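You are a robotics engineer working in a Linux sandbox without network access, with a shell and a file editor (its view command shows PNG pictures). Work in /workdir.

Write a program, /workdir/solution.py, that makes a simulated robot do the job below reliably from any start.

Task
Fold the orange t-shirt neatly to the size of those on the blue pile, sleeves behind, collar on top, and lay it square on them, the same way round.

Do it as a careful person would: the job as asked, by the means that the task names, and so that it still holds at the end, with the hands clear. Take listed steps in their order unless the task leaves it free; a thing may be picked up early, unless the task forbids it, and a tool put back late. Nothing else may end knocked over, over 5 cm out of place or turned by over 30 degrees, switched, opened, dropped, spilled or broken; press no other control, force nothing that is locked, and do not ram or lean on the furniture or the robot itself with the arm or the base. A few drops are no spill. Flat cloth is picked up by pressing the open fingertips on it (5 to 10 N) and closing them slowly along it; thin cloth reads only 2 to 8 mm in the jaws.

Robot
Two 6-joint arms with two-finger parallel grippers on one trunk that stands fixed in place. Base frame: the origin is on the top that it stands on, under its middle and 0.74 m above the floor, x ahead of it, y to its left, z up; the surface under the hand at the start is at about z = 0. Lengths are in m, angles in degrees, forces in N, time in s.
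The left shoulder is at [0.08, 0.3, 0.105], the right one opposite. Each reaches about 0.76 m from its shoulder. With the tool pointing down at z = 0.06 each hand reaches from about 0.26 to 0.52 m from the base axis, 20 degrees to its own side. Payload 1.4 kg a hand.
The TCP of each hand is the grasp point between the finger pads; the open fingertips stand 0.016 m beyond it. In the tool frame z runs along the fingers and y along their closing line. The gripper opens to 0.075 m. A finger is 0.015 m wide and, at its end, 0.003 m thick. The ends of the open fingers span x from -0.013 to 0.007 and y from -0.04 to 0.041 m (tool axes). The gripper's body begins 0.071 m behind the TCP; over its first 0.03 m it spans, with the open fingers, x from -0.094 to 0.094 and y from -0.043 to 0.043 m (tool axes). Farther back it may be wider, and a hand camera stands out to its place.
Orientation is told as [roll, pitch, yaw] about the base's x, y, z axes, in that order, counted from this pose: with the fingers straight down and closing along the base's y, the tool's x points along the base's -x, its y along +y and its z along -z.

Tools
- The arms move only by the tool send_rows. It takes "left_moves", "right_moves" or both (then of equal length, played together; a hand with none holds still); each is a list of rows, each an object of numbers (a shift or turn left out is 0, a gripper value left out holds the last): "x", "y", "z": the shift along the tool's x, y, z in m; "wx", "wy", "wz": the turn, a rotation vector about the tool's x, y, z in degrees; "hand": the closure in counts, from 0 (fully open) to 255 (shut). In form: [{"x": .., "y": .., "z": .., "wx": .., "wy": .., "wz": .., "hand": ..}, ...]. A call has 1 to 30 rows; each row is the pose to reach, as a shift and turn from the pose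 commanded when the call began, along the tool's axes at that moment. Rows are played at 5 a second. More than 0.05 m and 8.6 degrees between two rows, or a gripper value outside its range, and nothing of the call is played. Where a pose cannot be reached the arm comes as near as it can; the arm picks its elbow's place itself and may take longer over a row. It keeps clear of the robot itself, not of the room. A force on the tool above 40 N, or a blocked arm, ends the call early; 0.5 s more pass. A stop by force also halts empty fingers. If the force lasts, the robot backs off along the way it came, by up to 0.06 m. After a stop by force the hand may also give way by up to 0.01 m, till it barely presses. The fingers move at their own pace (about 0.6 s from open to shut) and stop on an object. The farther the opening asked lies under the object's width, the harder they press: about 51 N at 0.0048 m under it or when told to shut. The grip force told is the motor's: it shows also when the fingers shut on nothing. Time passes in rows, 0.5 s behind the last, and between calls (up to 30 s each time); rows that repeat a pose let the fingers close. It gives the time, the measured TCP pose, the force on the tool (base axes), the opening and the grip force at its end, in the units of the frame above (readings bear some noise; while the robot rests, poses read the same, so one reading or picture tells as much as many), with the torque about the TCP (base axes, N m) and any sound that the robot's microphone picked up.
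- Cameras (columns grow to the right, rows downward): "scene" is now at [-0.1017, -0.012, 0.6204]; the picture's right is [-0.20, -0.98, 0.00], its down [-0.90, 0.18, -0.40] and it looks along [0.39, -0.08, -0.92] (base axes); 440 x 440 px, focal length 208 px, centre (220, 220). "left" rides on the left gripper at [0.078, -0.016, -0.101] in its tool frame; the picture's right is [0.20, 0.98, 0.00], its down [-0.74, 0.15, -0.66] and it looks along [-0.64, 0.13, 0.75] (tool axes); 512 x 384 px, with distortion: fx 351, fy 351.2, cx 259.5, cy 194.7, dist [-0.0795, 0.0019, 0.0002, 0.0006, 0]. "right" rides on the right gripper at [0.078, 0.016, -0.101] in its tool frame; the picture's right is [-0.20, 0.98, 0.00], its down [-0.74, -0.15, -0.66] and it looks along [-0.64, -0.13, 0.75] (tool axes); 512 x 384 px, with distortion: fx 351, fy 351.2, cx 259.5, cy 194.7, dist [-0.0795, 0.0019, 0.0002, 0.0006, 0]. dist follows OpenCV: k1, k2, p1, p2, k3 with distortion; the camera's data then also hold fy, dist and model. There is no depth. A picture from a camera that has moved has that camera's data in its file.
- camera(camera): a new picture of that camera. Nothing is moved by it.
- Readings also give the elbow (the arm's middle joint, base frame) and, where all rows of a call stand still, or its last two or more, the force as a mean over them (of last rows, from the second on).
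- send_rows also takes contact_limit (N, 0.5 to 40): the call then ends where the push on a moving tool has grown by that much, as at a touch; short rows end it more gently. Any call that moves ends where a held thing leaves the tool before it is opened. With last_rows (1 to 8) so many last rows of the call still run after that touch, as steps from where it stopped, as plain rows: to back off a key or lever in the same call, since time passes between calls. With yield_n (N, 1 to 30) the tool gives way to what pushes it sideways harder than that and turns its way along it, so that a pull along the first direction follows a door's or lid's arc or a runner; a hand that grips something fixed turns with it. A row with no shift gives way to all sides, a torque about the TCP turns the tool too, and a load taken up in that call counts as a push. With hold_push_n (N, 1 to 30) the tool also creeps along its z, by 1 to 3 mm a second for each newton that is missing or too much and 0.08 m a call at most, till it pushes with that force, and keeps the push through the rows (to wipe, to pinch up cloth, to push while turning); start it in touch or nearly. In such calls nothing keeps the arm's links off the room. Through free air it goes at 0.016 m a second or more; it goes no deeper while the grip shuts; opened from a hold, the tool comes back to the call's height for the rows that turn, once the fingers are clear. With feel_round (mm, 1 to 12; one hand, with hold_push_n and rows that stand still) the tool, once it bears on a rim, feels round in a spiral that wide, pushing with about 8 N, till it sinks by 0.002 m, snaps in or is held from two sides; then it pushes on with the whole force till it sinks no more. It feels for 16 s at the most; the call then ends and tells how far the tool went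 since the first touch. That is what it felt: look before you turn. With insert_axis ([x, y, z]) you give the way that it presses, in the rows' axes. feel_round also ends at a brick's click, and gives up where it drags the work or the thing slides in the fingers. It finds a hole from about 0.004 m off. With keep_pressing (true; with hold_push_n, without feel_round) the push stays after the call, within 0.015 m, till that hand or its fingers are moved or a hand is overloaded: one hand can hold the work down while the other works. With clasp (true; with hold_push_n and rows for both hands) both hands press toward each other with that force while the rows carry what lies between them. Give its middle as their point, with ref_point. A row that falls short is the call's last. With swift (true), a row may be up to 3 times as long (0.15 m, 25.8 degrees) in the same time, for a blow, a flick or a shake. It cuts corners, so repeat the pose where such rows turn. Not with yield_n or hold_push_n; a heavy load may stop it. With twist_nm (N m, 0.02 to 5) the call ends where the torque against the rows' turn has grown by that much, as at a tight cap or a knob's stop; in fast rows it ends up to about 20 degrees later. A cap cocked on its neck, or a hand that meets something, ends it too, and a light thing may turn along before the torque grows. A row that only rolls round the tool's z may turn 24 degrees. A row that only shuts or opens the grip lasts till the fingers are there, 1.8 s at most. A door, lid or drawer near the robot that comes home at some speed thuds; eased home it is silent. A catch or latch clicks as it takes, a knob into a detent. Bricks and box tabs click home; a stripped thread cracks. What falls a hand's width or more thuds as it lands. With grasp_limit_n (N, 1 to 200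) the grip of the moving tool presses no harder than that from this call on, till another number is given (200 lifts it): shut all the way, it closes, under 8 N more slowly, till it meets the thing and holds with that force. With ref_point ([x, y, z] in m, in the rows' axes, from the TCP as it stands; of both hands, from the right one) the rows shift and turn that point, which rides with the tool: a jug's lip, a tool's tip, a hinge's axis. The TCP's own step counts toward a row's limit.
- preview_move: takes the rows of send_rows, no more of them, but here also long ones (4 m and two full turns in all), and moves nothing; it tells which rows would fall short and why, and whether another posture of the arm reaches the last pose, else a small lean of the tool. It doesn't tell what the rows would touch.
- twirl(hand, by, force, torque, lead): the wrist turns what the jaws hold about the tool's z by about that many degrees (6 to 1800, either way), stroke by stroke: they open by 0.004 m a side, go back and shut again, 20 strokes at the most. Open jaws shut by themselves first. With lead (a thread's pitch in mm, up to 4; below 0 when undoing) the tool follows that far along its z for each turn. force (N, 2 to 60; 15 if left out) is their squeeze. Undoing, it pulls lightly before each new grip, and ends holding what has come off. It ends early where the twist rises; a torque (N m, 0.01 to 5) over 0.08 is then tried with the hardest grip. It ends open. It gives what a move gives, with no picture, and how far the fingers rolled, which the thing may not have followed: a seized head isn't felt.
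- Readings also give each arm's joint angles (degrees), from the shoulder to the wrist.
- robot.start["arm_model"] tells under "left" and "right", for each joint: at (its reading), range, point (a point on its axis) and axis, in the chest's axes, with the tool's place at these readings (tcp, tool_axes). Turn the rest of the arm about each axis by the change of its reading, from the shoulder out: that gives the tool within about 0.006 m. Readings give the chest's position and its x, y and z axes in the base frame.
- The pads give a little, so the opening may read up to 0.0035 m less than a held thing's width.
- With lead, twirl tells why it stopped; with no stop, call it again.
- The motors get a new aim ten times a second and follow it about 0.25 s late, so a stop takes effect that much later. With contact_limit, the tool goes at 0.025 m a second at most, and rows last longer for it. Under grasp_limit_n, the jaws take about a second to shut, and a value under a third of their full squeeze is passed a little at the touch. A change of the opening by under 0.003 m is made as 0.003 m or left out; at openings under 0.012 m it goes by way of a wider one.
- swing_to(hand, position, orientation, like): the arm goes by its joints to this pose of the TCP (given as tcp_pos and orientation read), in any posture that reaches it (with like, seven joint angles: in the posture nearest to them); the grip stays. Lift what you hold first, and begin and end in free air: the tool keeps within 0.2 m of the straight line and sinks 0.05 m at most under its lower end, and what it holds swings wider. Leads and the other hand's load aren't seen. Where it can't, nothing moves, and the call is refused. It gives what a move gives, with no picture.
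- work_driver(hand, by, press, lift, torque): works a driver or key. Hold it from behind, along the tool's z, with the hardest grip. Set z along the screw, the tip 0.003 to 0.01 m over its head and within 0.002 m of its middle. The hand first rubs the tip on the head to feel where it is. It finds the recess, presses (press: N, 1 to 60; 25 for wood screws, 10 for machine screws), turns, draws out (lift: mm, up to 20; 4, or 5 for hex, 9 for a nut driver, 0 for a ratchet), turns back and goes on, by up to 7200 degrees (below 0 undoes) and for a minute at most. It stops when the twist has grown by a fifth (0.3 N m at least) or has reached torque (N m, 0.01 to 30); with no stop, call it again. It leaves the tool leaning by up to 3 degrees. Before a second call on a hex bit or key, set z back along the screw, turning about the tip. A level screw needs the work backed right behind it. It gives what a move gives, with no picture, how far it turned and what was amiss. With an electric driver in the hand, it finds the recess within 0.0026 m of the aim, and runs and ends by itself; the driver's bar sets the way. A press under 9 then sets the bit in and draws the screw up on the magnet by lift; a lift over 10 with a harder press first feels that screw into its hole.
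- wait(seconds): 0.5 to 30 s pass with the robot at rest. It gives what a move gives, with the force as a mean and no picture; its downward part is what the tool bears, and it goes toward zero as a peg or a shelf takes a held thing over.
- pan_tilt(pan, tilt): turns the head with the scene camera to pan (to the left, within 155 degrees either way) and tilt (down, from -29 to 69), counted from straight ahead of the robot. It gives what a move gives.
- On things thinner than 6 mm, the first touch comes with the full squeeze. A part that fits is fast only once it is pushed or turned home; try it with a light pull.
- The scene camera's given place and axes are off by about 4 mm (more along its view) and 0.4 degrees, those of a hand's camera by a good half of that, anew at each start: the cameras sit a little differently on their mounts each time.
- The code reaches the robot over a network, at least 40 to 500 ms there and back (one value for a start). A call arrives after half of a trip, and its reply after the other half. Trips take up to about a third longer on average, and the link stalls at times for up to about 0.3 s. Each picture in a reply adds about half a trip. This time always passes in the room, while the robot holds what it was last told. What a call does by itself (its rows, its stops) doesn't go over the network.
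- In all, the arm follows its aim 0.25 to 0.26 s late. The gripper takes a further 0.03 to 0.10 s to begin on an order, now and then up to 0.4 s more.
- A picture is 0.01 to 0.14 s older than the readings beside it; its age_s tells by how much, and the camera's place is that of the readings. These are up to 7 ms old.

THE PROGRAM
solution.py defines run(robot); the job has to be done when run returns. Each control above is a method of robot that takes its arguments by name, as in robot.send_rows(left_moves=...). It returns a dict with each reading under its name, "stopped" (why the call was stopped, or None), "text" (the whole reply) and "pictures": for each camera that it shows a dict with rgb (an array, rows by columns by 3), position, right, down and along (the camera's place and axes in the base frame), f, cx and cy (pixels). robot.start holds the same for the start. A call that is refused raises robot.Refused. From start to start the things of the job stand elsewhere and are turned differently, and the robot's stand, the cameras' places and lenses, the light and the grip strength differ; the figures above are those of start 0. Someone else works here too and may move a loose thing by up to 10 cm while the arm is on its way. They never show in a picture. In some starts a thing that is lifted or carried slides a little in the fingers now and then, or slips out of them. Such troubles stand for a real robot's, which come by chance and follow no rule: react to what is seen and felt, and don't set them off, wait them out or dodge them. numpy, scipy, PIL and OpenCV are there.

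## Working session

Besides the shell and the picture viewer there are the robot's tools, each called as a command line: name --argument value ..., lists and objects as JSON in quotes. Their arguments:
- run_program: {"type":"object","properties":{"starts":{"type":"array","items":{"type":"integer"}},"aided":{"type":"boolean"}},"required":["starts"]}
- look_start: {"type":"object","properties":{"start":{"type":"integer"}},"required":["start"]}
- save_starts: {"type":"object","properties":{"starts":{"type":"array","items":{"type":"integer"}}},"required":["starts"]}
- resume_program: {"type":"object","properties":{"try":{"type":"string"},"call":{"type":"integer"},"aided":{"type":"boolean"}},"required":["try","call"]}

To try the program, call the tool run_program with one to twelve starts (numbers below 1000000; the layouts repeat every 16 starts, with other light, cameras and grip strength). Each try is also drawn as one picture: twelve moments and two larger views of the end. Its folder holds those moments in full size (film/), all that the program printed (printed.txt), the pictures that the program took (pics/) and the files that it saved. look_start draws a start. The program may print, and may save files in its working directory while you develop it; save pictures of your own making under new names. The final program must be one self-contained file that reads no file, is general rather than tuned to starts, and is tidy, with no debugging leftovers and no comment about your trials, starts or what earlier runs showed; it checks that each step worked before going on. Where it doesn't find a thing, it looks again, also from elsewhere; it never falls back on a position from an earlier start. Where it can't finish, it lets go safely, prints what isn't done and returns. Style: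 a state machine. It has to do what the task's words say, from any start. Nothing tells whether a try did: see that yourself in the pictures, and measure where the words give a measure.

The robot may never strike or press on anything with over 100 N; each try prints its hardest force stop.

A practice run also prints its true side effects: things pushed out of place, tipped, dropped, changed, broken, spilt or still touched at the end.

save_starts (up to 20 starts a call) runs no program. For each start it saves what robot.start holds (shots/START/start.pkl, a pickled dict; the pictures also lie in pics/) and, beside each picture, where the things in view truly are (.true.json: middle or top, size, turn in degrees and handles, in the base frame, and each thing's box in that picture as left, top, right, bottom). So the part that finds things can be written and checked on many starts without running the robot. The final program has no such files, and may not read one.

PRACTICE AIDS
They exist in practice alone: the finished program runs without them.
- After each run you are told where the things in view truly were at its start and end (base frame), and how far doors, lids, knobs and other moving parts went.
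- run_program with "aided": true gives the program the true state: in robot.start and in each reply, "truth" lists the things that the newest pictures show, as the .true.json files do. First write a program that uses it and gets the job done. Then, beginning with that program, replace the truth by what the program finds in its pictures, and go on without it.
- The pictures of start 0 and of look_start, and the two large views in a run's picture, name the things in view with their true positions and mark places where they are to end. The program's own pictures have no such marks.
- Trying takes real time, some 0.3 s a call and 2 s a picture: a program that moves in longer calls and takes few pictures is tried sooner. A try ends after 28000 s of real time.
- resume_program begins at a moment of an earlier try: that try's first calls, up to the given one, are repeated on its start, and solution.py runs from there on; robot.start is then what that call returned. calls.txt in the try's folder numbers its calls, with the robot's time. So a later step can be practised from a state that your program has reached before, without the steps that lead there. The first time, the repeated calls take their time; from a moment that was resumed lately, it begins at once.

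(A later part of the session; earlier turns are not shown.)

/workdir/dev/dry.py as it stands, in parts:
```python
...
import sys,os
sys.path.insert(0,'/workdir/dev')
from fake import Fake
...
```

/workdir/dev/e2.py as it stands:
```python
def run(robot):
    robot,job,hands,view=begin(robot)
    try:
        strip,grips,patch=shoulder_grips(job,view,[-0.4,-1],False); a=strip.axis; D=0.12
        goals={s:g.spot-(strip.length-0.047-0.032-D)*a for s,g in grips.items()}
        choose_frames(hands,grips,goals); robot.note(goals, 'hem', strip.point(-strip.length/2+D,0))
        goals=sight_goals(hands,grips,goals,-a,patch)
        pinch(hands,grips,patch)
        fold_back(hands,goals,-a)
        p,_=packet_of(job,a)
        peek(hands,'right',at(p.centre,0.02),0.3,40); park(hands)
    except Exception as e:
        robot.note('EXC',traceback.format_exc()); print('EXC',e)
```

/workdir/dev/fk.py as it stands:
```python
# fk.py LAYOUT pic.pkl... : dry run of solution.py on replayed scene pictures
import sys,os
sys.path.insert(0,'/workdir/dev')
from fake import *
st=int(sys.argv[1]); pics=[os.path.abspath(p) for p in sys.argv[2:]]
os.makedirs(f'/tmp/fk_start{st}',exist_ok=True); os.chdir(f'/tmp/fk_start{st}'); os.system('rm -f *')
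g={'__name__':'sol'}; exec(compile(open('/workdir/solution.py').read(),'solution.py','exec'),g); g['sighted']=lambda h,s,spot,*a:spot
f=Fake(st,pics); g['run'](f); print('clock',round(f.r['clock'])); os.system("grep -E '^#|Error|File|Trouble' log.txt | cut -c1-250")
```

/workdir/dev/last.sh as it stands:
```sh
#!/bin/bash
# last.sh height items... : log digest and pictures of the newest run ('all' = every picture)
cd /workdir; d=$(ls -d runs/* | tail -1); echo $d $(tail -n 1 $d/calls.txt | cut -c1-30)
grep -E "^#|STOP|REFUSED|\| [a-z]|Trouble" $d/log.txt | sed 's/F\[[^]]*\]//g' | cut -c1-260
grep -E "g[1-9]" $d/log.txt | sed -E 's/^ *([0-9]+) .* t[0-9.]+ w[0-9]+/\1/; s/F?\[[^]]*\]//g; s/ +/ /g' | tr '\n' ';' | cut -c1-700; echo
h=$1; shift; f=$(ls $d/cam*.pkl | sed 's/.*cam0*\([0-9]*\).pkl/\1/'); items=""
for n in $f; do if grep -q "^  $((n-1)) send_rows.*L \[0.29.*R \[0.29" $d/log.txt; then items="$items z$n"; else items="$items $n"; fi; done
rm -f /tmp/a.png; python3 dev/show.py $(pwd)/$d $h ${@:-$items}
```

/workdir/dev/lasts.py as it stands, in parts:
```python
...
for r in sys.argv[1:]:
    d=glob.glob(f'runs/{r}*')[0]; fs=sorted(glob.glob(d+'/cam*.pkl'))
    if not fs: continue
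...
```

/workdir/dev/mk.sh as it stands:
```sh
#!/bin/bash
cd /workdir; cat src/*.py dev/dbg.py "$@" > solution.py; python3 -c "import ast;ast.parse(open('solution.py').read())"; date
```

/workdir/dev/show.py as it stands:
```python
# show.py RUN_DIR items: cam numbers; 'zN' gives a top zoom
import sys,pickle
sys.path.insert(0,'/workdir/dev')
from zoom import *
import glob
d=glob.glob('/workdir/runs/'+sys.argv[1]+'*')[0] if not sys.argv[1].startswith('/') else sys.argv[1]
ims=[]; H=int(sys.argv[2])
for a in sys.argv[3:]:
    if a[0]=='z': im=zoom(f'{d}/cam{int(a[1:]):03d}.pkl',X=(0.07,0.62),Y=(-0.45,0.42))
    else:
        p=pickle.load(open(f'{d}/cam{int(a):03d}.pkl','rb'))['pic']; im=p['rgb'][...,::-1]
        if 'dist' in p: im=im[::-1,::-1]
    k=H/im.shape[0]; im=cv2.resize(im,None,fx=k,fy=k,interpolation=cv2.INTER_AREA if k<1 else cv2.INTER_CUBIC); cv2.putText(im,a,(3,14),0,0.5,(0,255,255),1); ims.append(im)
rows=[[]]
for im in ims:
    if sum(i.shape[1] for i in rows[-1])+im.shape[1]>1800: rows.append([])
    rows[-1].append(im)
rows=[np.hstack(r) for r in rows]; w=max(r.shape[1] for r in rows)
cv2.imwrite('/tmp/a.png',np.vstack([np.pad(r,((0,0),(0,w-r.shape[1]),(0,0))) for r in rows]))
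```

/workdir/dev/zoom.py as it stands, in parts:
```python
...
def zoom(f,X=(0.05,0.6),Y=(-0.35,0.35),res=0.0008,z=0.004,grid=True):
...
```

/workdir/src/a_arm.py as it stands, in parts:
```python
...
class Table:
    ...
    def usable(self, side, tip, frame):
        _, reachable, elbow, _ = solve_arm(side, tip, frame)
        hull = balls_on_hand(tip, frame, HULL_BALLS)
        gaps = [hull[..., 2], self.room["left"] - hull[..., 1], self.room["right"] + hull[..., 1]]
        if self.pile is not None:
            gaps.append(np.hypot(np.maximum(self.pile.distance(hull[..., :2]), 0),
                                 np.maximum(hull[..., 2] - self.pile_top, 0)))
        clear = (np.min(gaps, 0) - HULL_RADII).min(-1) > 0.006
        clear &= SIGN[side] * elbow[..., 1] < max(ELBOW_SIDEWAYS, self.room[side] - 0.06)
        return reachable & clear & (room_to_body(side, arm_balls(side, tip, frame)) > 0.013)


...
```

```bash
cd /workdir && sed -i 's/arm_balls(side, tip, frame)) > 0.013/arm_balls(side, tip, frame)) > 0.015/' src/a_arm.py && dev/mk.sh dev/end0.py dev/e2.py && time python3 dev/fk.py 1 runs/072_start33/cam004.pkl
```

```text
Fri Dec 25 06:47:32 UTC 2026
#4 t1 pile [ 0.406 -0.183] 171.0 0.21116412014562383 0.18302992493318804 0.5720000000000001 {'left': np.float64(0.5), 'right': np.float64(0.366)} {'left': np.float64(0.49), 'right': np.float64(0.45599999999999996)}
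#4 t1 strip [0.26978127 0.1944363 ] -117.3014094863518 0.42985542868059284 0.19800584299568996
#4 t1 {'left': array([0.23199637, 0.28475593]), 'right': array([0.36529245, 0.21595254])} hem [0.31332189 0.27878963]
#10 t10 touch {'left': ([-0.0, 0.0, -0.0], -0.3), 'right': ([-0.0, 0.0, 0.0], 1.1)}
#11 t12 held {'left': 0.003, 'right': 0.003}
#16 t21 packet [0.266 0.192] -117.0 0.426 x 0.196 fill 1.00
clock 24
real	0m8.465s
user	0m8.050s
sys	0m0.924s
```

resume_program --try "068_start33" --call 106 --aided true

```text
start 33: the program ran to its end; ended at 220 s after 23 calls; force stops 0; side effects: none; picture: runs/074_start33/film.png
truly, at the start (base frame, m): orange t-shirt middle [0.357, 0.169, 0.028], its own corners (two of the hem, then the upper outer ends) [[0.418, 0.147, 0.002], [0.396, 0.236, 0.002], [0.367, 0.265, 0.001], [0.395, 0.084, 0.001]], the middle of its top edge [0.258, 0.197, 0.002], 20% lying open; folded blue t-shirt middle [0.404, -0.183, 0.031], turned 81.0 degrees; folded blue t-shirt middle [0.394, -0.181, 0.01], turned 78.0 degrees
truly, at the end (base frame, m): orange t-shirt middle [0.265, 0.21, 0.013], its own corners (two of the hem, then the upper outer ends) [[0.22, 0.297, 0.01], [0.303, 0.266, 0.01], [0.264, 0.239, 0.005], [0.323, 0.24, 0.014]], the middle of its top edge [0.31, 0.222, 0.033], 29% lying open; folded blue t-shirt middle [0.404, -0.183, 0.031], turned 81.0 degrees; folded blue t-shirt middle [0.394, -0.181, 0.01], turned 78.0 degrees
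```

```bash
cd /workdir && dev/last.sh 330; cat runs/074_start33/log.txt | cut -c1-200 | sed -n 8,40p
```

```text
runs/074_start33 129 219.8 s send_rows
#4 t187 pile [ 0.406 -0.183] 171.0 0.21116412014562383 0.18302992493318804 0.5720000000000001 {'left': np.float64(0.5), 'right': np.float64(0.366)} {'left': np.float64(0.49), 'right': np.float64(0.45599999999999996)}
#4 t187 strip [0.26978127 0.1944363 ] -117.3014094863518 0.42985542868059284 0.19800584299568996
#4 t187 {'left': array([0.23199637, 0.28475593]), 'right': array([0.36529245, 0.21595254])} hem [0.31332189 0.27878963]
#7 t198 shift left [-0.01   0.004] fit 0.97 lag [ 0.0017  0.0013 -0.0005] tilt 19
#8 t198 shift right [0.    0.002] fit 0.99 lag [ 0.0018 -0.0014 -0.0061] tilt 29
#12 t202 shift left [0.004 0.024] fit 0.93 lag [-0.0021  0.0024 -0.0027] tilt 10
#13 t202 shift right [-0.004 -0.006] fit 0.98 lag [ 0.0013  0.0001 -0.0031] tilt 16
#14 t204 touch {'left': ([-0.0007, 0.0014, -0.0074], 7.2), 'right': ([-0.0002, -0.0013, -0.0109], 7.3)}
#15 t207 held {'left': 0.0036, 'right': 0.004}
#20 t216 packet [0.258 0.215] -114.0 0.202 x 0.234 fill 0.93
15 L w0.0036 g38 R w0.0040 g30 n=9;16 L w0.0036 g39 R w0.0040 g30 n=19;

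  5 send_rows t196.7 w13 L [0.2138, 0.258, 0.0991] F[1.6, -2.6, 3.3] w0.0204 g0 R [0.3501, 0.1826, 0.1046] F[-6.5, -7.3, -2.6] w0.0198 g0 n=6
  6 send_rows t198.2 w14 L [0.2256, 0.2857, 0.0556] F[-1.4, -2.4, 2.5] w0.0204 g0 R [0.3624, 0.2095, 0.06] F[0.2, -0.8, -0.1] w0.0198 g0 n=3
  7 camera t198.2 w15 left oc [[0.32, 0.398, 0.018], [0.399, 0.355, 0.011], [0.193, 0.119, 0.019], [0.231, 0.066, 0.01]] neck [0.182, -0.002, 0.002] open 0.57 top 0.038
#7 t198 shift left [-0.01   0.004] fit 0.97 lag [ 0.0017  0.0013 -0.0005] tilt 19
  8 camera t198.2 w16 right oc [[0.32, 0.398, 0.018], [0.399, 0.355, 0.011], [0.193, 0.119, 0.019], [0.231, 0.066, 0.01]] neck [0.182, -0.002, 0.002] open 0.57 top 0.038
#8 t198 shift right [0.    0.002] fit 0.99 lag [ 0.0018 -0.0014 -0.0061] tilt 29
  9 send_rows t199.7 w17 L [0.2286, 0.2869, 0.1142] F[1.7, -2.4, 2.5] w0.0204 g0 R [0.3666, 0.2058, 0.111] F[11.2, 13.9, 3.2] w0.0198 g0 n=1
  10 send_rows t201.3 w18 L [0.1069, 0.0682, 0.088] F[-1.0, -4.8, 2.8] w0.0458 g0 R [0.2592, -0.0161, 0.0887] F[1.8, 2.7, 2.6] w0.0458 g0 n=4
  11 send_rows t202.3 w19 L [0.1065, 0.0687, 0.049] F[-0.9, -5.4, 2.7] w0.0458 g0 R [0.2591, -0.0136, 0.0489] F[-7.6, -6.6, -1.4] w0.0458 g0 n=2
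  12 camera t202.3 w20 left oc [[0.32, 0.398, 0.018], [0.399, 0.355, 0.011], [0.193, 0.119, 0.019], [0.231, 0.066, 0.01]] neck [0.182, -0.002, 0.002] open 0.57 top 0.038
#12 t202 shift left [0.004 0.024] fit 0.93 lag [-0.0021  0.0024 -0.0027] tilt 10
  13 camera t202.3 w20 right oc [[0.32, 0.398, 0.018], [0.399, 0.355, 0.011], [0.193, 0.119, 0.019], [0.231, 0.066, 0.01]] neck [0.182, -0.002, 0.002] open 0.57 top 0.038
#13 t202 shift right [-0.004 -0.006] fit 0.98 lag [ 0.0013  0.0001 -0.0031] tilt 16
  14 send_rows t204.5 w24 L [0.1081, 0.0949, 0.0177] F[-0.5, 0.0, 7.2] w0.0456 g0 R [0.2572, -0.0182, 0.0207] F[2.3, 1.1, 7.3] w0.0458 g0 n=5
#14 t204 touch {'left': ([-0.0007, 0.0014, -0.0074], 7.2), 'right': ([-0.0002, -0.0013, -0.0109], 7.3)}
  15 send_rows t206.9 w38 L [0.125, 0.1066, 0.0363] F[0.2, -0.2, -2.4] w0.0036 g38 R [0.2584, 0.0019, 0.0338] F[-2.7, -1.4, -2.2] w0.0040 g30 n=9
#15 t207 held {'left': 0.0036, 'right': 0.004}
  16 send_rows t211.5 w61 L [0.2198, 0.2919, 0.0524] F[1.3, -2.2, 2.6] w0.0036 g39 R [0.3677, 0.206, 0.0514] F[-8.8, -11.0, -1.7] w0.0040 g30 n=19
  17 camera t211.5 w63 left oc [[0.22, 0.297, 0.007], [0.304, 0.266, 0.01], [0.264, 0.239, 0.005], [0.323, 0.24, 0.013]] neck [0.301, 0.21, 0.034] open 0.27 top 0.061
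  18 send_rows t214.1 w76 L [0.2333, 0.329, 0.1002] F[-1.1, -2.0, 0.7] w0.0282 g0 R [0.3836, 0.239, 0.0922] F[9.8, 11.9, 0.9] w0.0278 g0 n=8
  19 send_rows t216.0 w81 L [0.3858, 0.3099, 0.3452] F[-1.6, -1.7, -5.9] w0.0750 g0 R [0.3864, -0.3111, 0.3433] F[-1.1, 1.9, -5.4] w0.0748 g0 n=6
  20 camera t216.0 w81 scene oc [[0.22, 0.297, 0.01], [0.303, 0.266, 0.01], [0.264, 0.239, 0.005], [0.323, 0.24, 0.014]] neck [0.31, 0.222, 0.033] open 0.29 top 0.056
#20 t216 packet [0.258 0.215] -114.0 0.202 x 0.234 fill 0.93
  21 send_rows t217.9 w83 R [0.2102, 0.0981, 0.172] F[-3.5, -8.6, -6.9] w0.0748 g0 n=4
  22 camera t217.9 w84 right oc [[0.22, 0.297, 0.01], [0.303, 0.266, 0.01], [0.264, 0.239, 0.005], [0.323, 0.24, 0.014]] neck [0.31, 0.222, 0.033] open 0.29 top 0.056
  23 send_rows t219.8 w85 R [0.3877, -0.3091, 0.3439] F[-2.9, 1.6, -5.9] w0.0748 g0 n=5
```

View /tmp/a.png

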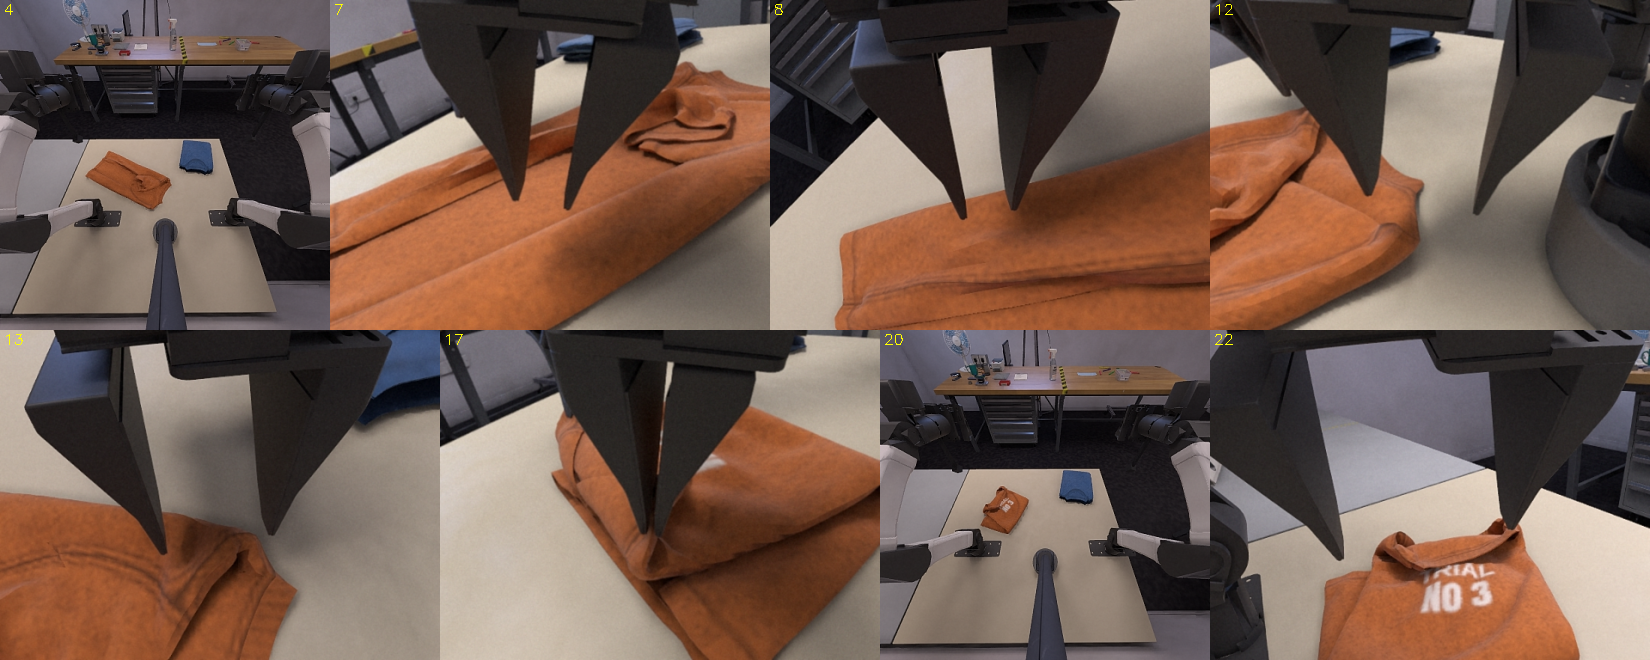

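```bash
cd /workdir && for r in $(ls -d runs/0[2-6][0-9]_* | grep -v "068\|06[4-7]"); do echo -n "$(basename $r) "; done; echo; for f in dev/exp2[0-9].py dev/exp3[0-2].py; do echo "== $f $(grep -c . $f) $(grep -n -i 'comb\|arc' $f | head -2 | cut -c1-160)"; done; python3 dev/show.py 074 520 z4 z20
```

```text
020_start11 021_start11 022_start11 023_start11 024_start11 025_start11 026_start11 027_start11 028_start11 029_start11 030_start11 031_start11 032_start11 033_start11 034_start11 035_start11 036_start11 037_start11 038_start11 039_start11 040_start11 041_start11 042_start11 043_start11 044_start11 045_start11 046_start11 047_start11 048_start11 049_start11 050_start11 051_start11 052_start11 053_start11 054_start11 055_start11 056_start11 057_start11 058_start0 058_start1 058_start2 058_start3 058_start4 058_start5 058_start6 058_start7 059_start11 060_start11 061_start11 062_start11 063_start11 069_start44 
== dev/exp20.py 22 
== dev/exp21.py 9 
== dev/exp22.py 21 
== dev/exp23.py 20 
== dev/exp24.py 23 
== dev/exp25.py 23 
== dev/exp26.py 23 
== dev/exp27.py 13 
== dev/exp28.py 24 
== dev/exp29.py 17 
== dev/exp30.py 14 
== dev/exp31.py 16 
== dev/exp32.py 33 4:    lean=np.arctan2(F[:,:2,2]@inward,-F[:,2,2])
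6:    cost=np.where(ok,np.arccos(-F[:,2,2])+2*np.maximum(0,np.radians(25)-lean),np.inf)
```

View /tmp/a.png

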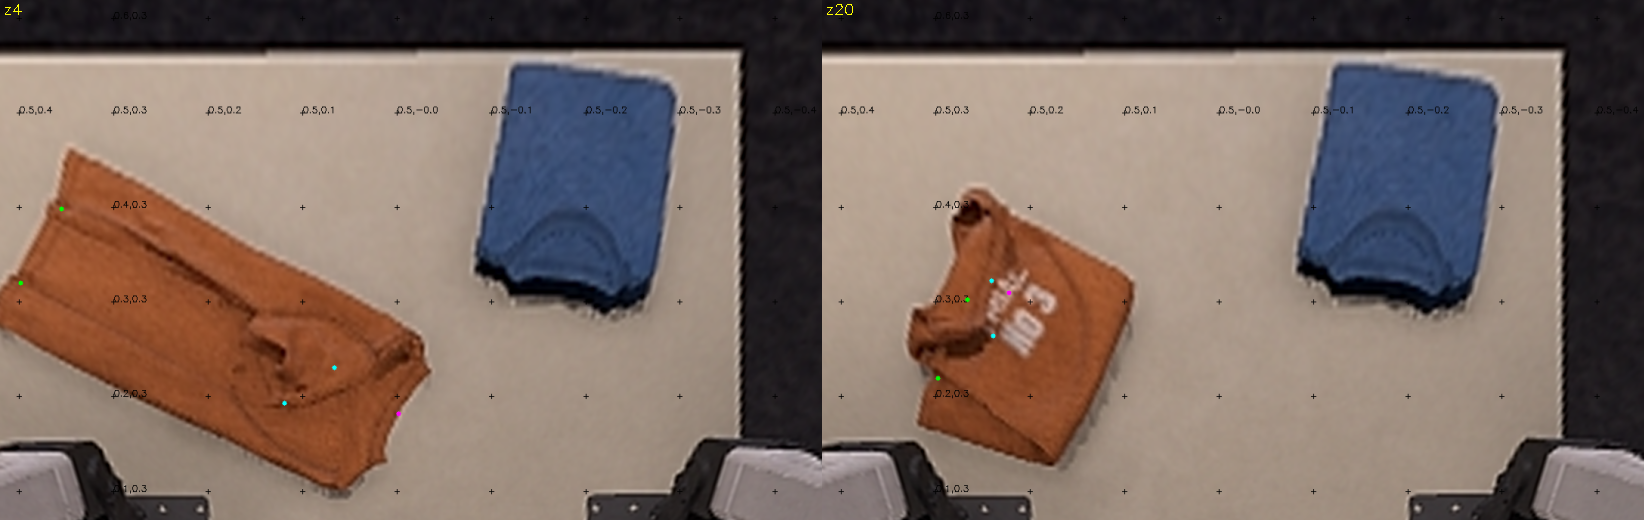

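```bash
cd /workdir && for n in 20 22 23 24 25; do echo "== exp$n"; cat dev/exp$n.py | cut -c1-240; done
```

```text
== exp20
def run(robot):
    robot,H=resync(robot)
    try:
        c=A([0.415,-0.135])
        slide(H,{'right':c},c,A([0.30,-0.01]),np.radians(10),z=0.002)
        park(H); v=look(H,0.01)
        c,a,L,W=rect_of(v,A([1,0.])) if 'fk' not in os.getcwd() else (A([0.31,0.]),direction(0),0.22,0.195)
        robot.note(c,np.degrees(heading(a)),L,W)
        l=left_of(a); sg={'left':1,'right':-1}; off=W/2-0.022
        held={s:c+a*(L/2-0.022-0.05)+l*sg[s]*off for s in SIDES}
        F=choose2(H,{s:(held[s]+a*0.03,-a) for s in SIDES},slack=10,lean=np.radians(7))
        real=pinch6(H,{s:(held[s],-a,F[s]) for s in SIDES},orange_patch(v),0.01,op=0.07,z=-0.003,cams=True)
        T=A([0.41,0.]); e=A([-1.,0]); D=0.19
        def go(pts): H.follow({s:[(at(T+e*q+A([0,1.])*sg[s]*(off+0.005)+real[s]-held[s],z-0.042),F[s],None) for q,z in pts] for s in SIDES},step=0.03)
        H.follow({s:[(at(real[s]-a*0.02,0.1),None,None),(at(real[s]-a*0.04,D+0.04),None,None)] for s in SIDES},step=0.03)
        go([(-0.02,D+0.08),(-0.02,D+0.08)]); robot.camera(camera="scene"); robot.camera(camera='left')
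        go([(0.0,D+0.055),(0.05,D+0.03),(0.5*D+0.03,0.5*D+0.07),(D-0.01,0.085),(D,0.06)])
        for s in SIDES: robot.camera(camera=s)
        H.follow({s:[(H.tip(s)+at(e*q,z),None,0.012) for q,z in ((0,0),(0,0),(0.015,0.004),(0.03,0.015),(0.04,0.05))] for s in SIDES})
        park(H); look(H); peek(H,'right',A([0.3,0.0,0.02]),dist=0.3,elev=40)
    except Exception as e:
        robot.note('EXC',traceback.format_exc()); print('EXC',e)
== exp22
def run(robot):
    robot,H=resync(robot)
    try:
        v=look(H,0.006)
        c,a,L,W=rect_of(v,A([1,0.])) if 'fk' not in os.getcwd() else (A([0.26,-0.11]),direction(-0.1),0.425,0.19)
        l=left_of(a); robot.note(c,a,L,W)
        top=c+a*L/2; sg={'left':1,'right':-1}
        P={s:top-a*0.06+l*sg[s]*0.07 for s in SIDES}
        F=choose2(H,{s:(P[s]+a*0.012,-a) for s in SIDES},slack=20,lean=np.radians(5))
        real=pinch6(H,{s:(P[s],-a,F[s]) for s in SIDES},orange_patch(v),0.005,op=0.05,z=-0.005)
        H.follow({s:[(at(real[s]+a*d,z),None,None) for d,z in ((0,0.06),(-0.03,0.17),(-0.1,0.3))] for s in SIDES},step=0.035)
        def go(pts,**k): H.follow({s:[(A([x,-0.06+sg[s]*0.074,z]),turned([0,-1,0],np.radians(p))@F[s],None) for x,z,p in pts] for s in SIDES},**k)
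        go([(0.3,0.43,30),(0.27,0.43,30),(0.27,0.43,30)],step=0.035)
        robot.camera(camera='scene');robot.camera(camera='left')
        go([(0.28,0.395,30),(0.31,0.37,30),(0.38,0.29,20),(0.48,0.2,20)],step=0.035)
        robot.camera(camera='scene')
        go([(0.42,0.17,10),(0.32,0.08,0),(0.28,0.025,0)],step=0.035)
        let_go(H,SIDES,0.025)
        park(H); look(H); peek(H,'left',A([0.38,-0.06,0.02]),dist=0.3,elev=35)
    except Exception as e:
        robot.note('EXC',traceback.format_exc()); print('EXC',e)
== exp23
def run(robot):
    robot,H=resync(robot)
    try:
        v=look(H,0.008)
        c,a,L,W=rect_of(v,A([-1,0.])) if 'fk' not in os.getcwd() else (A([0.32,0.]),direction(3.14),0.21,0.195)
        robot.note(c,np.degrees(heading(a)),L,W)
        l=-left_of(a); sg={'left':1,'right':-1}; off=W/2-0.025
        held={s:c+a*(L/2-0.055)+l*sg[s]*off for s in SIDES}
        F=choose2(H,{s:(held[s]+a*0.03,-a) for s in SIDES},slack=10,lean=np.radians(10))
        real=pinch6(H,{s:(held[s],-a,F[s]) for s in SIDES},orange_patch(v),0.008,op=0.072,z=-0.004,cams=True)
        T=A([0.44,0.]); e=A([-1.,0]); D=0.19
        def go(pts): H.follow({s:[(at(T+e*q+A([0,1.])*sg[s]*(off+0.004)+real[s]-held[s],z-0.042),F[s],None) for q,z in pts] for s in SIDES},step=0.03)
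        H.follow({s:[(at(real[s]-a*0.02,0.1),None,None),(at(real[s]-a*0.08,D+0.02),None,None)] for s in SIDES},step=0.03)
        go([(-0.0,D+0.08),(-0.0,D+0.08)]); robot.camera(camera="scene")
        go([(0.0,D+0.055),(0.05,D+0.03),(0.5*D+0.03,0.5*D+0.07),(D-0.01,0.085),(D,0.06)])
        for s in SIDES: robot.camera(camera=s)
        let_go(H,SIDES,0.035)
        park(H); look(H); peek(H,'right',A([0.33,0.0,0.02]),dist=0.3,elev=40)
    except Exception as e:
        robot.note('EXC',traceback.format_exc()); print('EXC',e)
== exp24
def run(robot):
    robot,H=resync(robot)
    try:
        v=look(H,0.006); fk='fk' in os.getcwd()
        c,a,L,W=rect_of(v,A([1,0.])) if not fk else (A([0.367,-0.128]),direction(-0.2),0.422,0.19)
        robot.note(c,np.degrees(heading(a)),L,W)
        l=left_of(a); sg={'left':1,'right':-1}; off=W/2-0.02
        held={s:c-a*(L/2-0.024)+l*sg[s]*off for s in SIDES}
        F=choose2(H,{s:(held[s]-a*0.02,a) for s in SIDES},slack=20,lean=np.radians(5))
        real=pinch6(H,{s:(held[s],a,F[s]) for s in SIDES},orange_patch(v),0.004,op=0.042,z=-0.004)
        H.follow({s:[(at(real[s]+d,z),None,None) for d,z in ((0,0.06),(A([0,0.02]),0.16),(A([0.0,0.05]),0.26))] for s in SIDES},step=0.035)
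        v=look(H,0.006)
        neck=A(robot.tee()['neck'])[:2] if not fk else A([0.42,-0.1])
        mid=(H.tip('left')+H.tip('right'))[:2]/2; a=unit(neck-mid); l=left_of(a); robot.note('neck',neck,a)
        spot={s:neck+a*(0.012-0.02-0.03)+l*sg[s]*(off+0.002) for s in SIDES}
        F=choose2(H,{s:(spot[s]+a*0.02,-a) for s in SIDES},slack=10,lean=np.radians(3),keep=True)
        # keep the jaws' sense
        F={s:F[s] if F[s][:,1]@H.aim[s][1][:,1]>0 else None for s in SIDES}; robot.note({s:F[s] is None for s in SIDES})
        H.follow({s:[(at(spot[s]+a*d,z),f,None) for d,z,f in ((-0.14,0.16,None),(-0.04,0.08,F[s]),(0,0.04,F[s]))] for s in SIDES},step=0.035)
        for s in SIDES: robot.camera(camera=s)
        look(H)
    except Exception as e:
        robot.note('EXC',traceback.format_exc()); print('EXC',e)
== exp25
def run(robot):
    T=Table(); T.room={s:1. for s in SIDES}
    H=Hands(robot,T); rng=np.random.default_rng(START+100); out=[]
    for s in SIDES: H.swing(s,*PARK[s])
    t0=time.time()
    while time.time()-t0<300 and len(out)<700:
        n=400
        c=np.c_[rng.uniform(0.13,0.55,n),rng.uniform(-0.3,0.3,n),rng.choice([0.,0.,0.05,0.1,0.25,0.4],n)]
        b=np.pi/2+rng.uniform(-1.7,1.7,n)*rng.choice([0.3,1],n); u=np.c_[np.cos(b),np.sin(b),0*b]; d=rng.uniform(0.09,0.3,n)[:,None]
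        P={};F={};ok=np.ones(n,bool)
        for s,k in zip(SIDES,(1,-1)):
            P[s]=c+k*u*d/2; ang=np.radians(np.c_[rng.uniform(-115,-10,n),rng.uniform(-60,60,n),rng.uniform(-110,110,n)])
            F[s]=wrist_frame(s,P[s],ang); ok&=T.usable(s,P[s],F[s])
        room=room_between(*(arm_balls(s,P[s],F[s]) for s in SIDES)); ok&=(room>-0.03)&(room<0.055)
        for i in np.flatnonzero(ok)[:20]:
            m=SIDES[rng.integers(2)]; o=other(m); away=unit(A([rng.uniform(-0.6,0.2),1 if m=='left' else -1,rng.uniform(0,0.4)]))
            p1=P[m][i]+away*0.1
            if not T.usable(m,p1,F[m][i]) or room_between(arm_balls(m,p1,F[m][i]),arm_balls(o,P[o][i],F[o][i]))<0.06: continue
            paths={m:[PARK[m],(p1,F[m][i]),(P[m][i],F[m][i])],o:[(P[o][i],F[o][i])]*3}
            try: r=robot.preview_move(**{s+'_moves':[H._row(s,p,G,0.04) for p,G in path] for s,path in paths.items()})
            except Exception as e: continue
            out.append((m,paths,r['text']))
    pickle.dump(out,open('prev.pkl','wb')); print(len(out))
```

```bash
cd /workdir && for n in 16 17 18 19; do echo "== exp$n"; sed -n 3,30p dev/exp$n.py | cut -c1-240; done; for r in runs/0[3-5][0-9]_start11; do for n in $(seq 10 32); do if tail -c 600 $r/solution.py | cmp -s - <(tail -c 600 dev/exp$n.py); then echo -n "$(basename $r | cut -c1-3):$n "; fi; done; done
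```

```text
== exp16
    robot,H=resync(robot)
    try:
        v=look(H,0.012)
        c,a,L,W=rect_of(v,A([-1,0.])) if 'fk' not in os.getcwd() else (A([0.32,0.]),direction(3.14),0.21,0.195)
        robot.note(c,np.degrees(heading(a)),L,W)
        out={'left':-left_of(a),'right':left_of(a)}; lam=np.radians(LEAN); op=0.05
        F={s:turned(at(left_of(out[s]),0),lam)@tool_frame(heading(-a),0.) for s in SIDES}
        def P(s,inside,z,o):
            y=F[s][:,1]*np.sign(F[s][2,1]); return at(c+a*(L/2-0.05)+out[s]*(W/2-inside),z)+y*o/2
        H.follow({s:[(P(s,-0.02,0.07,op),F[s],op)] for s in SIDES},step=0.1,swift=True)
        H.follow({s:[(P(s,-0.02,z,op),F[s],op) for z in (0.025,0.012,0.005,0.,-0.004,-0.004)] for s in SIDES})
        robot.note('touch',{s:((H.measured(s)[0]-H.tip(s)).round(4).tolist(),H.reading[s+'_ft_force'][2]) for s in SIDES})
        for s in SIDES: robot.camera(camera=s)
        H.follow({s:[(P(s,i,-0.004,op),F[s],op) for i in (0.04,0.04)] for s in SIDES},step=0.015)
        for s in SIDES: robot.camera(camera=s)
        H.follow({s:[(P(s,0.04,-0.004,o),F[s],o) for o in (0.04,0.03,0.02,0.01,0.)]+[(P(s,i,z,0),F[s],0.) for i,z in ((0.04,0.),(0.038,0.004),(0.03,0.012),(0.02,0.03))] for s in SIDES})
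        for s in SIDES: robot.camera(camera=s)
        H.follow({s:[(P(s,0.02,0.12,0),F[s],0.)] for s in SIDES},step=0.03)
        for s in SIDES: robot.camera(camera=s)
    except Exception as e:
        robot.note('EXC',traceback.format_exc()); print('EXC',e)
== exp17
    try:
        v=look(H,0.015)
        c,a,L,W=rect_of(v,A([-1,0.])) if 'fk' not in os.getcwd() else (A([0.32,0.]),direction(3.14),0.21,0.195)
        robot.note(c,np.degrees(heading(a)),L,W)
        d=-a; sg={'left':1,'right':-1}; off=W/2-0.03
        held={s:c+d*(L/2-0.04)+left_of(d)*sg[s]*off for s in SIDES}
        inw={s:-rot2(np.radians(15)*sg[s])@d for s in SIDES}
        F=choose2(H,{s:(held[s]-inw[s]*0.025,inw[s]) for s in SIDES},slack=10,lean=np.radians(8))
        pinch5(H,{s:(held[s],inw[s],F[s]) for s in SIDES},op=0.055,z=-0.004,cams=True)
        T=A([0.2,0.]); e=A([1.,0]); D=0.195
        def go(pts): H.follow({s:[(at(T+e*q+left_of(e)*sg[s]*(off+0.006),z-0.042),F[s],None) for q,z in pts] for s in SIDES},step=0.03)
        H.follow({s:[(at(held[s],0.1),None,None),(at(held[s]-d*0.02,D+0.05),None,None)] for s in SIDES},step=0.03)
        robot.camera(camera="scene")
        go([(-0.02,D+0.085),(-0.02,D+0.085)]); robot.camera(camera="scene"); robot.camera(camera='left')
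        go([(0.0,D+0.06),(0.05,D+0.035),(0.5*D+0.03,0.5*D+0.07),(D-0.01,0.085),(D,0.06)])
        let_go(H,SIDES,0.025)
        park(H); look(H); peek(H,'right',A([0.3,0.0,0.02]),dist=0.3,elev=40)
    except Exception as e:
        robot.note('EXC',traceback.format_exc()); print('EXC',e)
== exp18
    try:
        v=look(H,0.006)
        c,a,L,W=rect_of(v,A([0,1.])) if 'fk' not in os.getcwd() else (A([0.267,0.005]),direction(1.57),0.422,0.19)
        robot.note(c,np.degrees(heading(a)),L,W)
        l=left_of(a); sg={'left':1,'right':-1}
        corner={s:c-a*L/2+l*sg[s]*W/2 for s in SIDES}
        F=choose2(H,{s:(corner[s]+(a-l*sg[s])*0.01,unit(a-l*sg[s])) for s in SIDES},slack=40,lean=np.radians(5))
        inw={s:unit(F[s][:2,1])*np.sign(F[s][:2,1]@(a-l*sg[s])) for s in SIDES}
        held={s:corner[s]+(a-l*sg[s])*0.012+inw[s]*0.016 for s in SIDES}
        pinch5(H,{s:(held[s],inw[s],F[s]) for s in SIDES},op=0.042,z=-0.005,cams=True)
        travel=L-0.036-0.04; r=travel/2
        th=np.radians([25,50,75,100,125,150,168,180])
        H.follow({s:[(at(held[s]+a*r*(1-np.cos(t))+l*sg[s]*0.004,0.025+0.72*r*np.sin(t)),None,None) for t in th] for s in SIDES},step=0.035)
        for s in SIDES: robot.camera(camera=s)
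        let_go(H,SIDES,0.025)
        park(H); look(H); peek(H,'right',A([0.27,0.1,0.02]),dist=0.3,elev=40)
    except Exception as e:
        robot.note('EXC',traceback.format_exc()); print('EXC',e)
== exp19
    try:
        v=look(H,0.006)
        c,a,L,W=rect_of(v,A([1,0.])) if 'fk' not in os.getcwd() else (A([0.367,-0.128]),direction(-0.2),0.422,0.19)
        robot.note(c,np.degrees(heading(a)),L,W)
        l=left_of(a); sg={'left':1,'right':-1}
        held={s:c-a*(L/2-0.026)+l*sg[s]*(W/2-0.02) for s in SIDES}
        F=choose2(H,{s:(held[s]-a*0.02,a) for s in SIDES},slack=20,lean=np.radians(5))
        real=pinch6(H,{s:(held[s],a,F[s]) for s in SIDES},orange_patch(v),0.004,op=0.045,z=-0.005,cams=True)
        def go(pts,**k): H.follow({s:[(at(held[s]+(real[s]-held[s])*(1-max(0,d)/0.4)+a*d+l*sg[s]*0.003,z),None,None) for d,z in pts] for s in SIDES},**k)
        go([(0.0,0.06),(0.0,0.16),(0.03,0.17)],step=0.035)
        robot.camera(camera='scene')
        neck=A(robot.tee()['neck'])[:2] if 'fk' not in os.getcwd() else c+a*0.14
        d=(neck-held['left'])@a+0.012-0.035-0.012; robot.note('d',d)
        go([(d-0.14,0.16),(d-0.04,0.08),(d,0.03)],step=0.035)
        for s in SIDES: robot.camera(camera=s)
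        let_go(H,SIDES,0.025)
        park(H); look(H); peek(H,'right',A([0.4,-0.13,0.02]),dist=0.3,elev=40)
    except Exception as e:
        robot.note('EXC',traceback.format_exc()); print('EXC',e)
036:10 037:10 038:10 040:12 041:13 042:13 044:14 045:14 046:15 048:16 049:17 050:18 051:19 052:19 053:20 055:22 056:23 059:24 
```

```bash
cd /workdir && cat > /tmp/v.py <<'EOF'
import sys,glob,pickle
sys.path.insert(0,'/workdir/dev')
from zoom import *
ims=[]
for r in range(36,64):
    d=glob.glob(f'/workdir/runs/{r:03d}_start11')
    if not d: continue
    fs=[f for f in sorted(glob.glob(d[0]+'/cam*.pkl')) if 'dist' not in pickle.load(open(f,'rb'))['pic']]
    if not fs: continue
    im=zoom(fs[-1],X=(0.1,0.62),Y=(-0.3,0.3)); im=cv2.resize(im,(250,217),interpolation=cv2.INTER_AREA); cv2.putText(im,str(r),(3,14),0,0.5,(0,255,255),1); ims.append(im)
ims+=[ims[0]*0]*(-len(ims)%7)
cv2.imwrite('/tmp/a.png',np.vstack([np.hstack(ims[i:i+7]) for i in range(0,len(ims),7)]))
EOF
python3 /tmp/v.py; for n in 14 15; do echo "== exp$n"; sed -n 3,30p dev/exp$n.py | cut -c1-240; done
```

```text
== exp14
    robot,H=resync(robot)
    try:
        pile=H.table.pile; v=look(H,0.015)
        c,a,L,W=rect_of(v,pile.axis) if 'fk' not in os.getcwd() else (A([0.32,-0.13]),direction(4.4),0.21,0.195)
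        robot.note(c,np.degrees(heading(a)),L,W)
        P=Oblong(c,a,L,W); corner=P.point(HOLD[0]*L/2,HOLD[1]*W/2); d=unit(corner-c)
        held=corner-d*0.04
        F=choose2(H,{'left':(held+d*0.02,-d)},slack=10,lean=np.radians(12))['left']
        pinch5(H,{'left':(held,-d,F)},op=0.055,z=-0.004,cams=False)
        end=pile.point(HOLD[0]*pile.length/2,HOLD[1]*pile.width/2); e=unit(end-pile.centre)
        T=2*pile.centre-end; D=np.linalg.norm(end-T)-0.02; robot.note('D',D)
        G=turned([0,0,1],heading(e)-heading(d))@F
        def go(pts): H.follow({'left':[(at(T+e*s,z),G,None) for s,z in pts]},step=0.03)
        H.follow({'left':[(at(held+d*0.0,0.12),F,None),(at(held-d*0.03,D+0.07),F,None)]},step=0.03)
        go([(-0.02,D+0.075)]); robot.wait(seconds=1.0)
        robot.camera(camera="scene")
        go([(0.0,D+0.055),(0.05,D+0.03),(0.5*D+0.02,0.5*D+0.075)])
        robot.camera(camera="scene")
        go([(D-0.015,0.095),(D,0.06)])
        robot.camera(camera='left')
        let_go(H,['left'],0.025)
        park(H); look(H); peek(H,'right',A([0.58,0.07,0.05]),dist=0.33,elev=40); park(H); peek(H,'left',A([0.58,0.07,0.05]),dist=0.33,elev=50)
    except Exception as e:
        robot.note('EXC',traceback.format_exc()); print('EXC',e)
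== exp15
    robot,H=resync(robot)
    try:
        pile=H.table.pile; v=look(H,0.015)
        c,a,L,W=rect_of(v,pile.axis) if 'fk' not in os.getcwd() else (A([0.32,-0.13]),direction(4.4),0.21,0.195)
        robot.note(c,np.degrees(heading(a)),L,W)
        P=Oblong(c,a,L,W); d=a*EDGE[0]+left_of(a)*EDGE[1]; e=pile.axis*EDGE[0]+left_of(pile.axis)*EDGE[1]
        depth,span=(L,W) if EDGE[0] else (W,L); pd=pile.length if EDGE[0] else pile.width
        sg={'left':np.sign(left_of(d)[1]),'right':-np.sign(left_of(d)[1])}
        off={'left':span/2-0.025,'right':span/2-0.045}
        held={s:c+d*(depth/2-0.04)+left_of(d)*sg[s]*off[s] for s in SIDES}
        F=choose2(H,{s:(held[s]+d*0.02,-d) for s in SIDES},slack=20,lean=np.radians(10))
        pinch5(H,{s:(held[s],-d,F[s]) for s in SIDES},op=0.055,z=-0.004,cams=True)
        T=pile.centre-e*pd/2; D=pd-0.025; R=turned([0,0,1],heading(e)-heading(d))
        def go(pts): H.follow({s:[(at(T+e*q+left_of(e)*sg[s]*(off[s]+0.004),z),R@F[s],None) for q,z in pts] for s in SIDES},step=0.03)
        H.follow({s:[(at(held[s]+d*0.01,0.12),None,None),(at(held[s]+d*0.02,D+0.03),None,None)] for s in SIDES},step=0.03)
        robot.camera(camera="scene")
        go([(-0.01,D+0.04),(0.045,D+0.045)])
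        robot.camera(camera="scene")
        go([(0.5*D+0.03,0.5*D+0.075),(D-0.01,0.09),(D,0.06)])
        robot.camera(camera='left');robot.camera(camera='right')
        let_go(H,SIDES,0.025)
        park(H); look(H); peek(H,'right',A([0.58,0.07,0.05]),dist=0.33,elev=40); park(H); peek(H,'left',A([0.58,0.07,0.05]),dist=0.33,elev=50)
    except Exception as e:
        robot.note('EXC',traceback.format_exc()); print('EXC',e)
```

View /tmp/a.png

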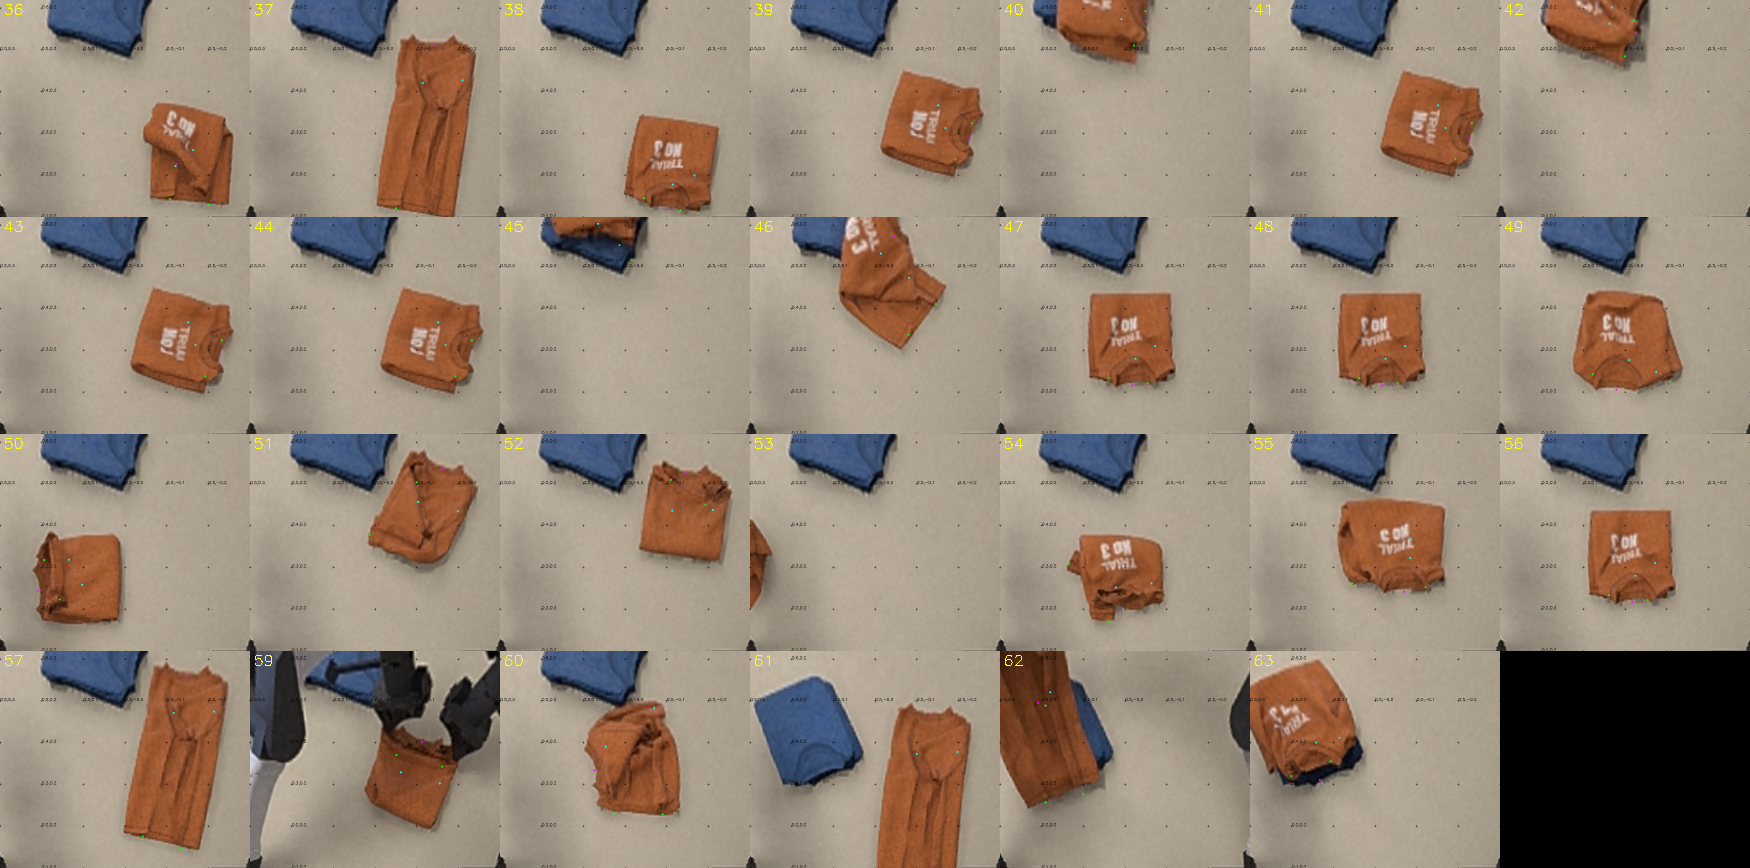

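```bash
cd /workdir && tail -n 21 runs/038_start11/solution.py | cut -c1-260; grep -n -A22 "^def pinch[345]" runs/038_start11/solution.py | cut -c1-220 | tail -26; grep -A8 "^def let_go" runs/038_start11/solution.py | cut -c1-200; grep -E "^#" runs/038_start11/log.txt | cut -c1-200; tail -n 18 runs/070_start33/solution.py | cut -c1-240 | head -14
```

```text
    robot,H=resync(robot)
    try:
        slide(H,{'left':A([0.42,-0.135]),'right':A([0.22,-0.11])},A([0.32,-0.124]),A([0.262,-0.11]),np.radians(6))
        park(H); v=look(H)
        c,a,L,W=rect_of(v,A([1,0.])) if 'fk' not in os.getcwd() else (A([0.3,-0.1]),direction(0.1),0.425,0.19)
        l=left_of(a); robot.note(c,a,L,W)
        top=c+a*L/2; sg={'left':1,'right':-1}
        P={s:top-a*0.062+l*sg[s]*0.07 for s in SIDES}
        F=choose2(H,{s:(P[s]+a*0.012,-a) for s in SIDES},slack=20,lean=np.radians(5))
        pinch4(H,{s:(P[s],-a,F[s]) for s in SIDES},op=0.05,cams=False)
        def go(pts,**k): H.follow({s:[(at(P[s]+a*d+l*sg[s]*0.003,z),turned(-at(l,0),np.radians(p))@F[s],None) for d,z,p in pts] for s in SIDES},**k)
        go([(0.01,0.06,0),(0.04,0.16,0),(0.0,0.17,0)],step=0.035)
        robot.camera(camera='scene')
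        hem=A(robot.tee()['own_corners'])[:2,:2].mean(0) if 'fk' not in os.getcwd() else c-a*0.12
        d=(hem-P['left'])@a-0.005; robot.note('d',d)
        go([(d+0.14,0.16,0),(d+0.04,0.07,0),(d,0.025,0)],step=0.035)
        robot.camera(camera='left');robot.camera(camera='right')
        let_go(H,SIDES,0.025)
        park(H); look(H); peek(H,'left',A([0.28,-0.12,0.02]),dist=0.3,elev=35)
    except Exception as e:
        robot.note('EXC',traceback.format_exc()); print('EXC',e)
488:def pinch4(H,G,op=0.04,z=-0.008,cams=False):
489-    "G: side->(held point, inward dir or None, frame); with inward the inner finger stays where it lands"
490-    def P(s,o): p,n,F=G[s]; return p if n is None else p-n*o/2
491-    def Z(s,o): return abs(G[s][2][2,1])*o/2
492-    H.follow({s:[(at(P(s,op),z+0.08),G[s][2],op)] for s in G},step=0.1,swift=True)
493-    H.follow({s:[(at(P(s,op),zz+Z(s,op)),G[s][2],None) for zz in (z+0.04,z+0.012,z,z)] for s in G})
494-    H.robot.note('touch',{s:(H.measured(s)[0].round(4).tolist(),H.reading[s+'_ft_force'][2]) for s in G})
495-    if cams:
496-        for s in G: H.robot.camera(camera=s)
497-    os_=[o for o in np.arange(op-0.009,0.004,-0.009)]+[0.]
498-    H.follow({s:[(at(P(s,o),z+Z(s,o)+0.002*(1-o/op)),None,o) for o in os_]+[(at(P(s,0.),z+dz),None,0.) for dz in (0.0035,0.005,0.01,0.02)] for s in G})
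499-    if cams:
500-        for s in G: H.robot.camera(camera=s)
501-    H.robot.note('held',{s:H.width(s) for s in G})
502-def rot2(a): return A([[np.cos(a),-np.sin(a)],[np.sin(a),np.cos(a)]])
503-def slide_plan(H,C,centre,goal,turn,n=7):
504-    "C: side->contact; returns side->(tips,frames)"
505-    ts=np.linspace(0,1,n); O={}
506-    for s,c in C.items():
507-        tips=A([at(centre+(goal-centre)*t+rot2(turn*t)@(c-centre),0.) for t in ts])
508-        yaw,t0,t1=(g.ravel() for g in np.meshgrid(np.radians(np.arange(-180,180,15)),np.radians(np.arange(-30,41,10)),np.radians(np.arange(-30,41,10)),indexing='ij'))
509-        F=tool_frame((yaw[:,None]+turn*ts).ravel(),(t0[:,None]+(t1-t0)[:,None]*ts).ravel()).reshape(-1,n,3,3)
510-        T=np.broadcast_to(tips,F.shape[:2]+(3,))
def let_go(H,sides,gap=0.02):
    P={s:H.aim[s] for s in sides}
    H.follow({s:[(Q+[0,0,0.002],G,gap),(Q-G[:,2]*0.01+[0,0,0.002],G,gap),(Q-G[:,2]*0.035,G,gap),(Q-G[:,2]*0.05+[0,0,0.03],G,gap)] for s,(Q,G) in P.items()})
def rail(H,Y,frames,pts,**k):
    "both hands along the same x,z track; pts: (x,z,pitch)"
    H.follow({s:[(A([x,Y[s],z])+frames[s][1],turned([0,-1,0],np.radians(p))@frames[s][0],None) for x,z,p in pts] for s in SIDES},**k)
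def grasp_options(H,side,xy,close,slack=20,lean=0.,z=0.0):
    "close: unit vector (inward for an edge); lean>0 puts the outer finger lower"
    dev,flip,tilt=(g.ravel() for g in np.meshgrid(np.radians(np.arange(-slack,slack+1,10)),(-1,1),np.radians(np.arange(-40,51,5)),indexing='ij'))
#3 t173 slide room 0.039259611525860355 ['yaw-75 tilt30 lean0', 'yaw-69 tilt20 lean0'] ['yaw-210 tilt-0 lean0', 'yaw-204 tilt-0 lean0']
#5 t177 press {'left': ([0.4255, -0.1423, 0.0132], 3.3), 'right': ([0.2245, -0.1058, 0.0098], 9.0)}
#8 t181 [ 0.27308273 -0.11451168] [ 0.99497085 -0.10016488] 0.4208926914617039 0.19170216992339326
#8 t181 choose {'left': 'yaw-76 tilt23 lean-5', 'right': 'yaw-96 tilt-25 lean-5'} room 0.035
#10 t185 touch {'left': ([0.458, -0.0685, 0.0144], 5.7), 'right': ([0.4385, -0.2017, 0.0058], 6.1)}
#11 t188 held {'left': 0.0032, 'right': 0.0048}
#13 t191 d -0.27855893927543934
    job.look(); view=top_view(job.picture,h); patch=orange_patch(view); p=enclosing_oblong(MAP_XY[patch][::3],toward)
    job.robot.note('packet',p.centre.round(3),np.degrees(heading(p.axis)).round(),'%.3f x %.3f fill %.2f'%(p.length,p.width,patch.sum()*CELL**2/p.length/p.width))
    save_top(job.robot,view,'packet',[],[[p.point(a*p.length/2,b*p.width/2) for a,b in ((1,1),(1,-1),(-1,-1),(-1,1),(1,1))]])
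    return p,patch
def run(robot):
    robot,job,hands,view=begin(robot)
    try:
        strip,grips,patch=shoulder_grips(job,view,[-0.4,-1],False); a=strip.axis
        choose_frames(hands,grips,{s:g.spot-0.25*a for s,g in grips.items()})
        pinch(hands,grips,patch)
        m,paths=rigid(hands,SIDES); hem=m-0.255*a
        hands.follow(paths([(m,0.06,0),(m,0.24,0)]),0.035); hands.picture('scene')
        hands.follow(paths([(hem+q*a,h,0) for q,h in ((0.21,0.218),(0.14,0.163),(0.04,0.068),(0.012,0.022))]),0.03)
        comb(hands,SIDES,-a)
```

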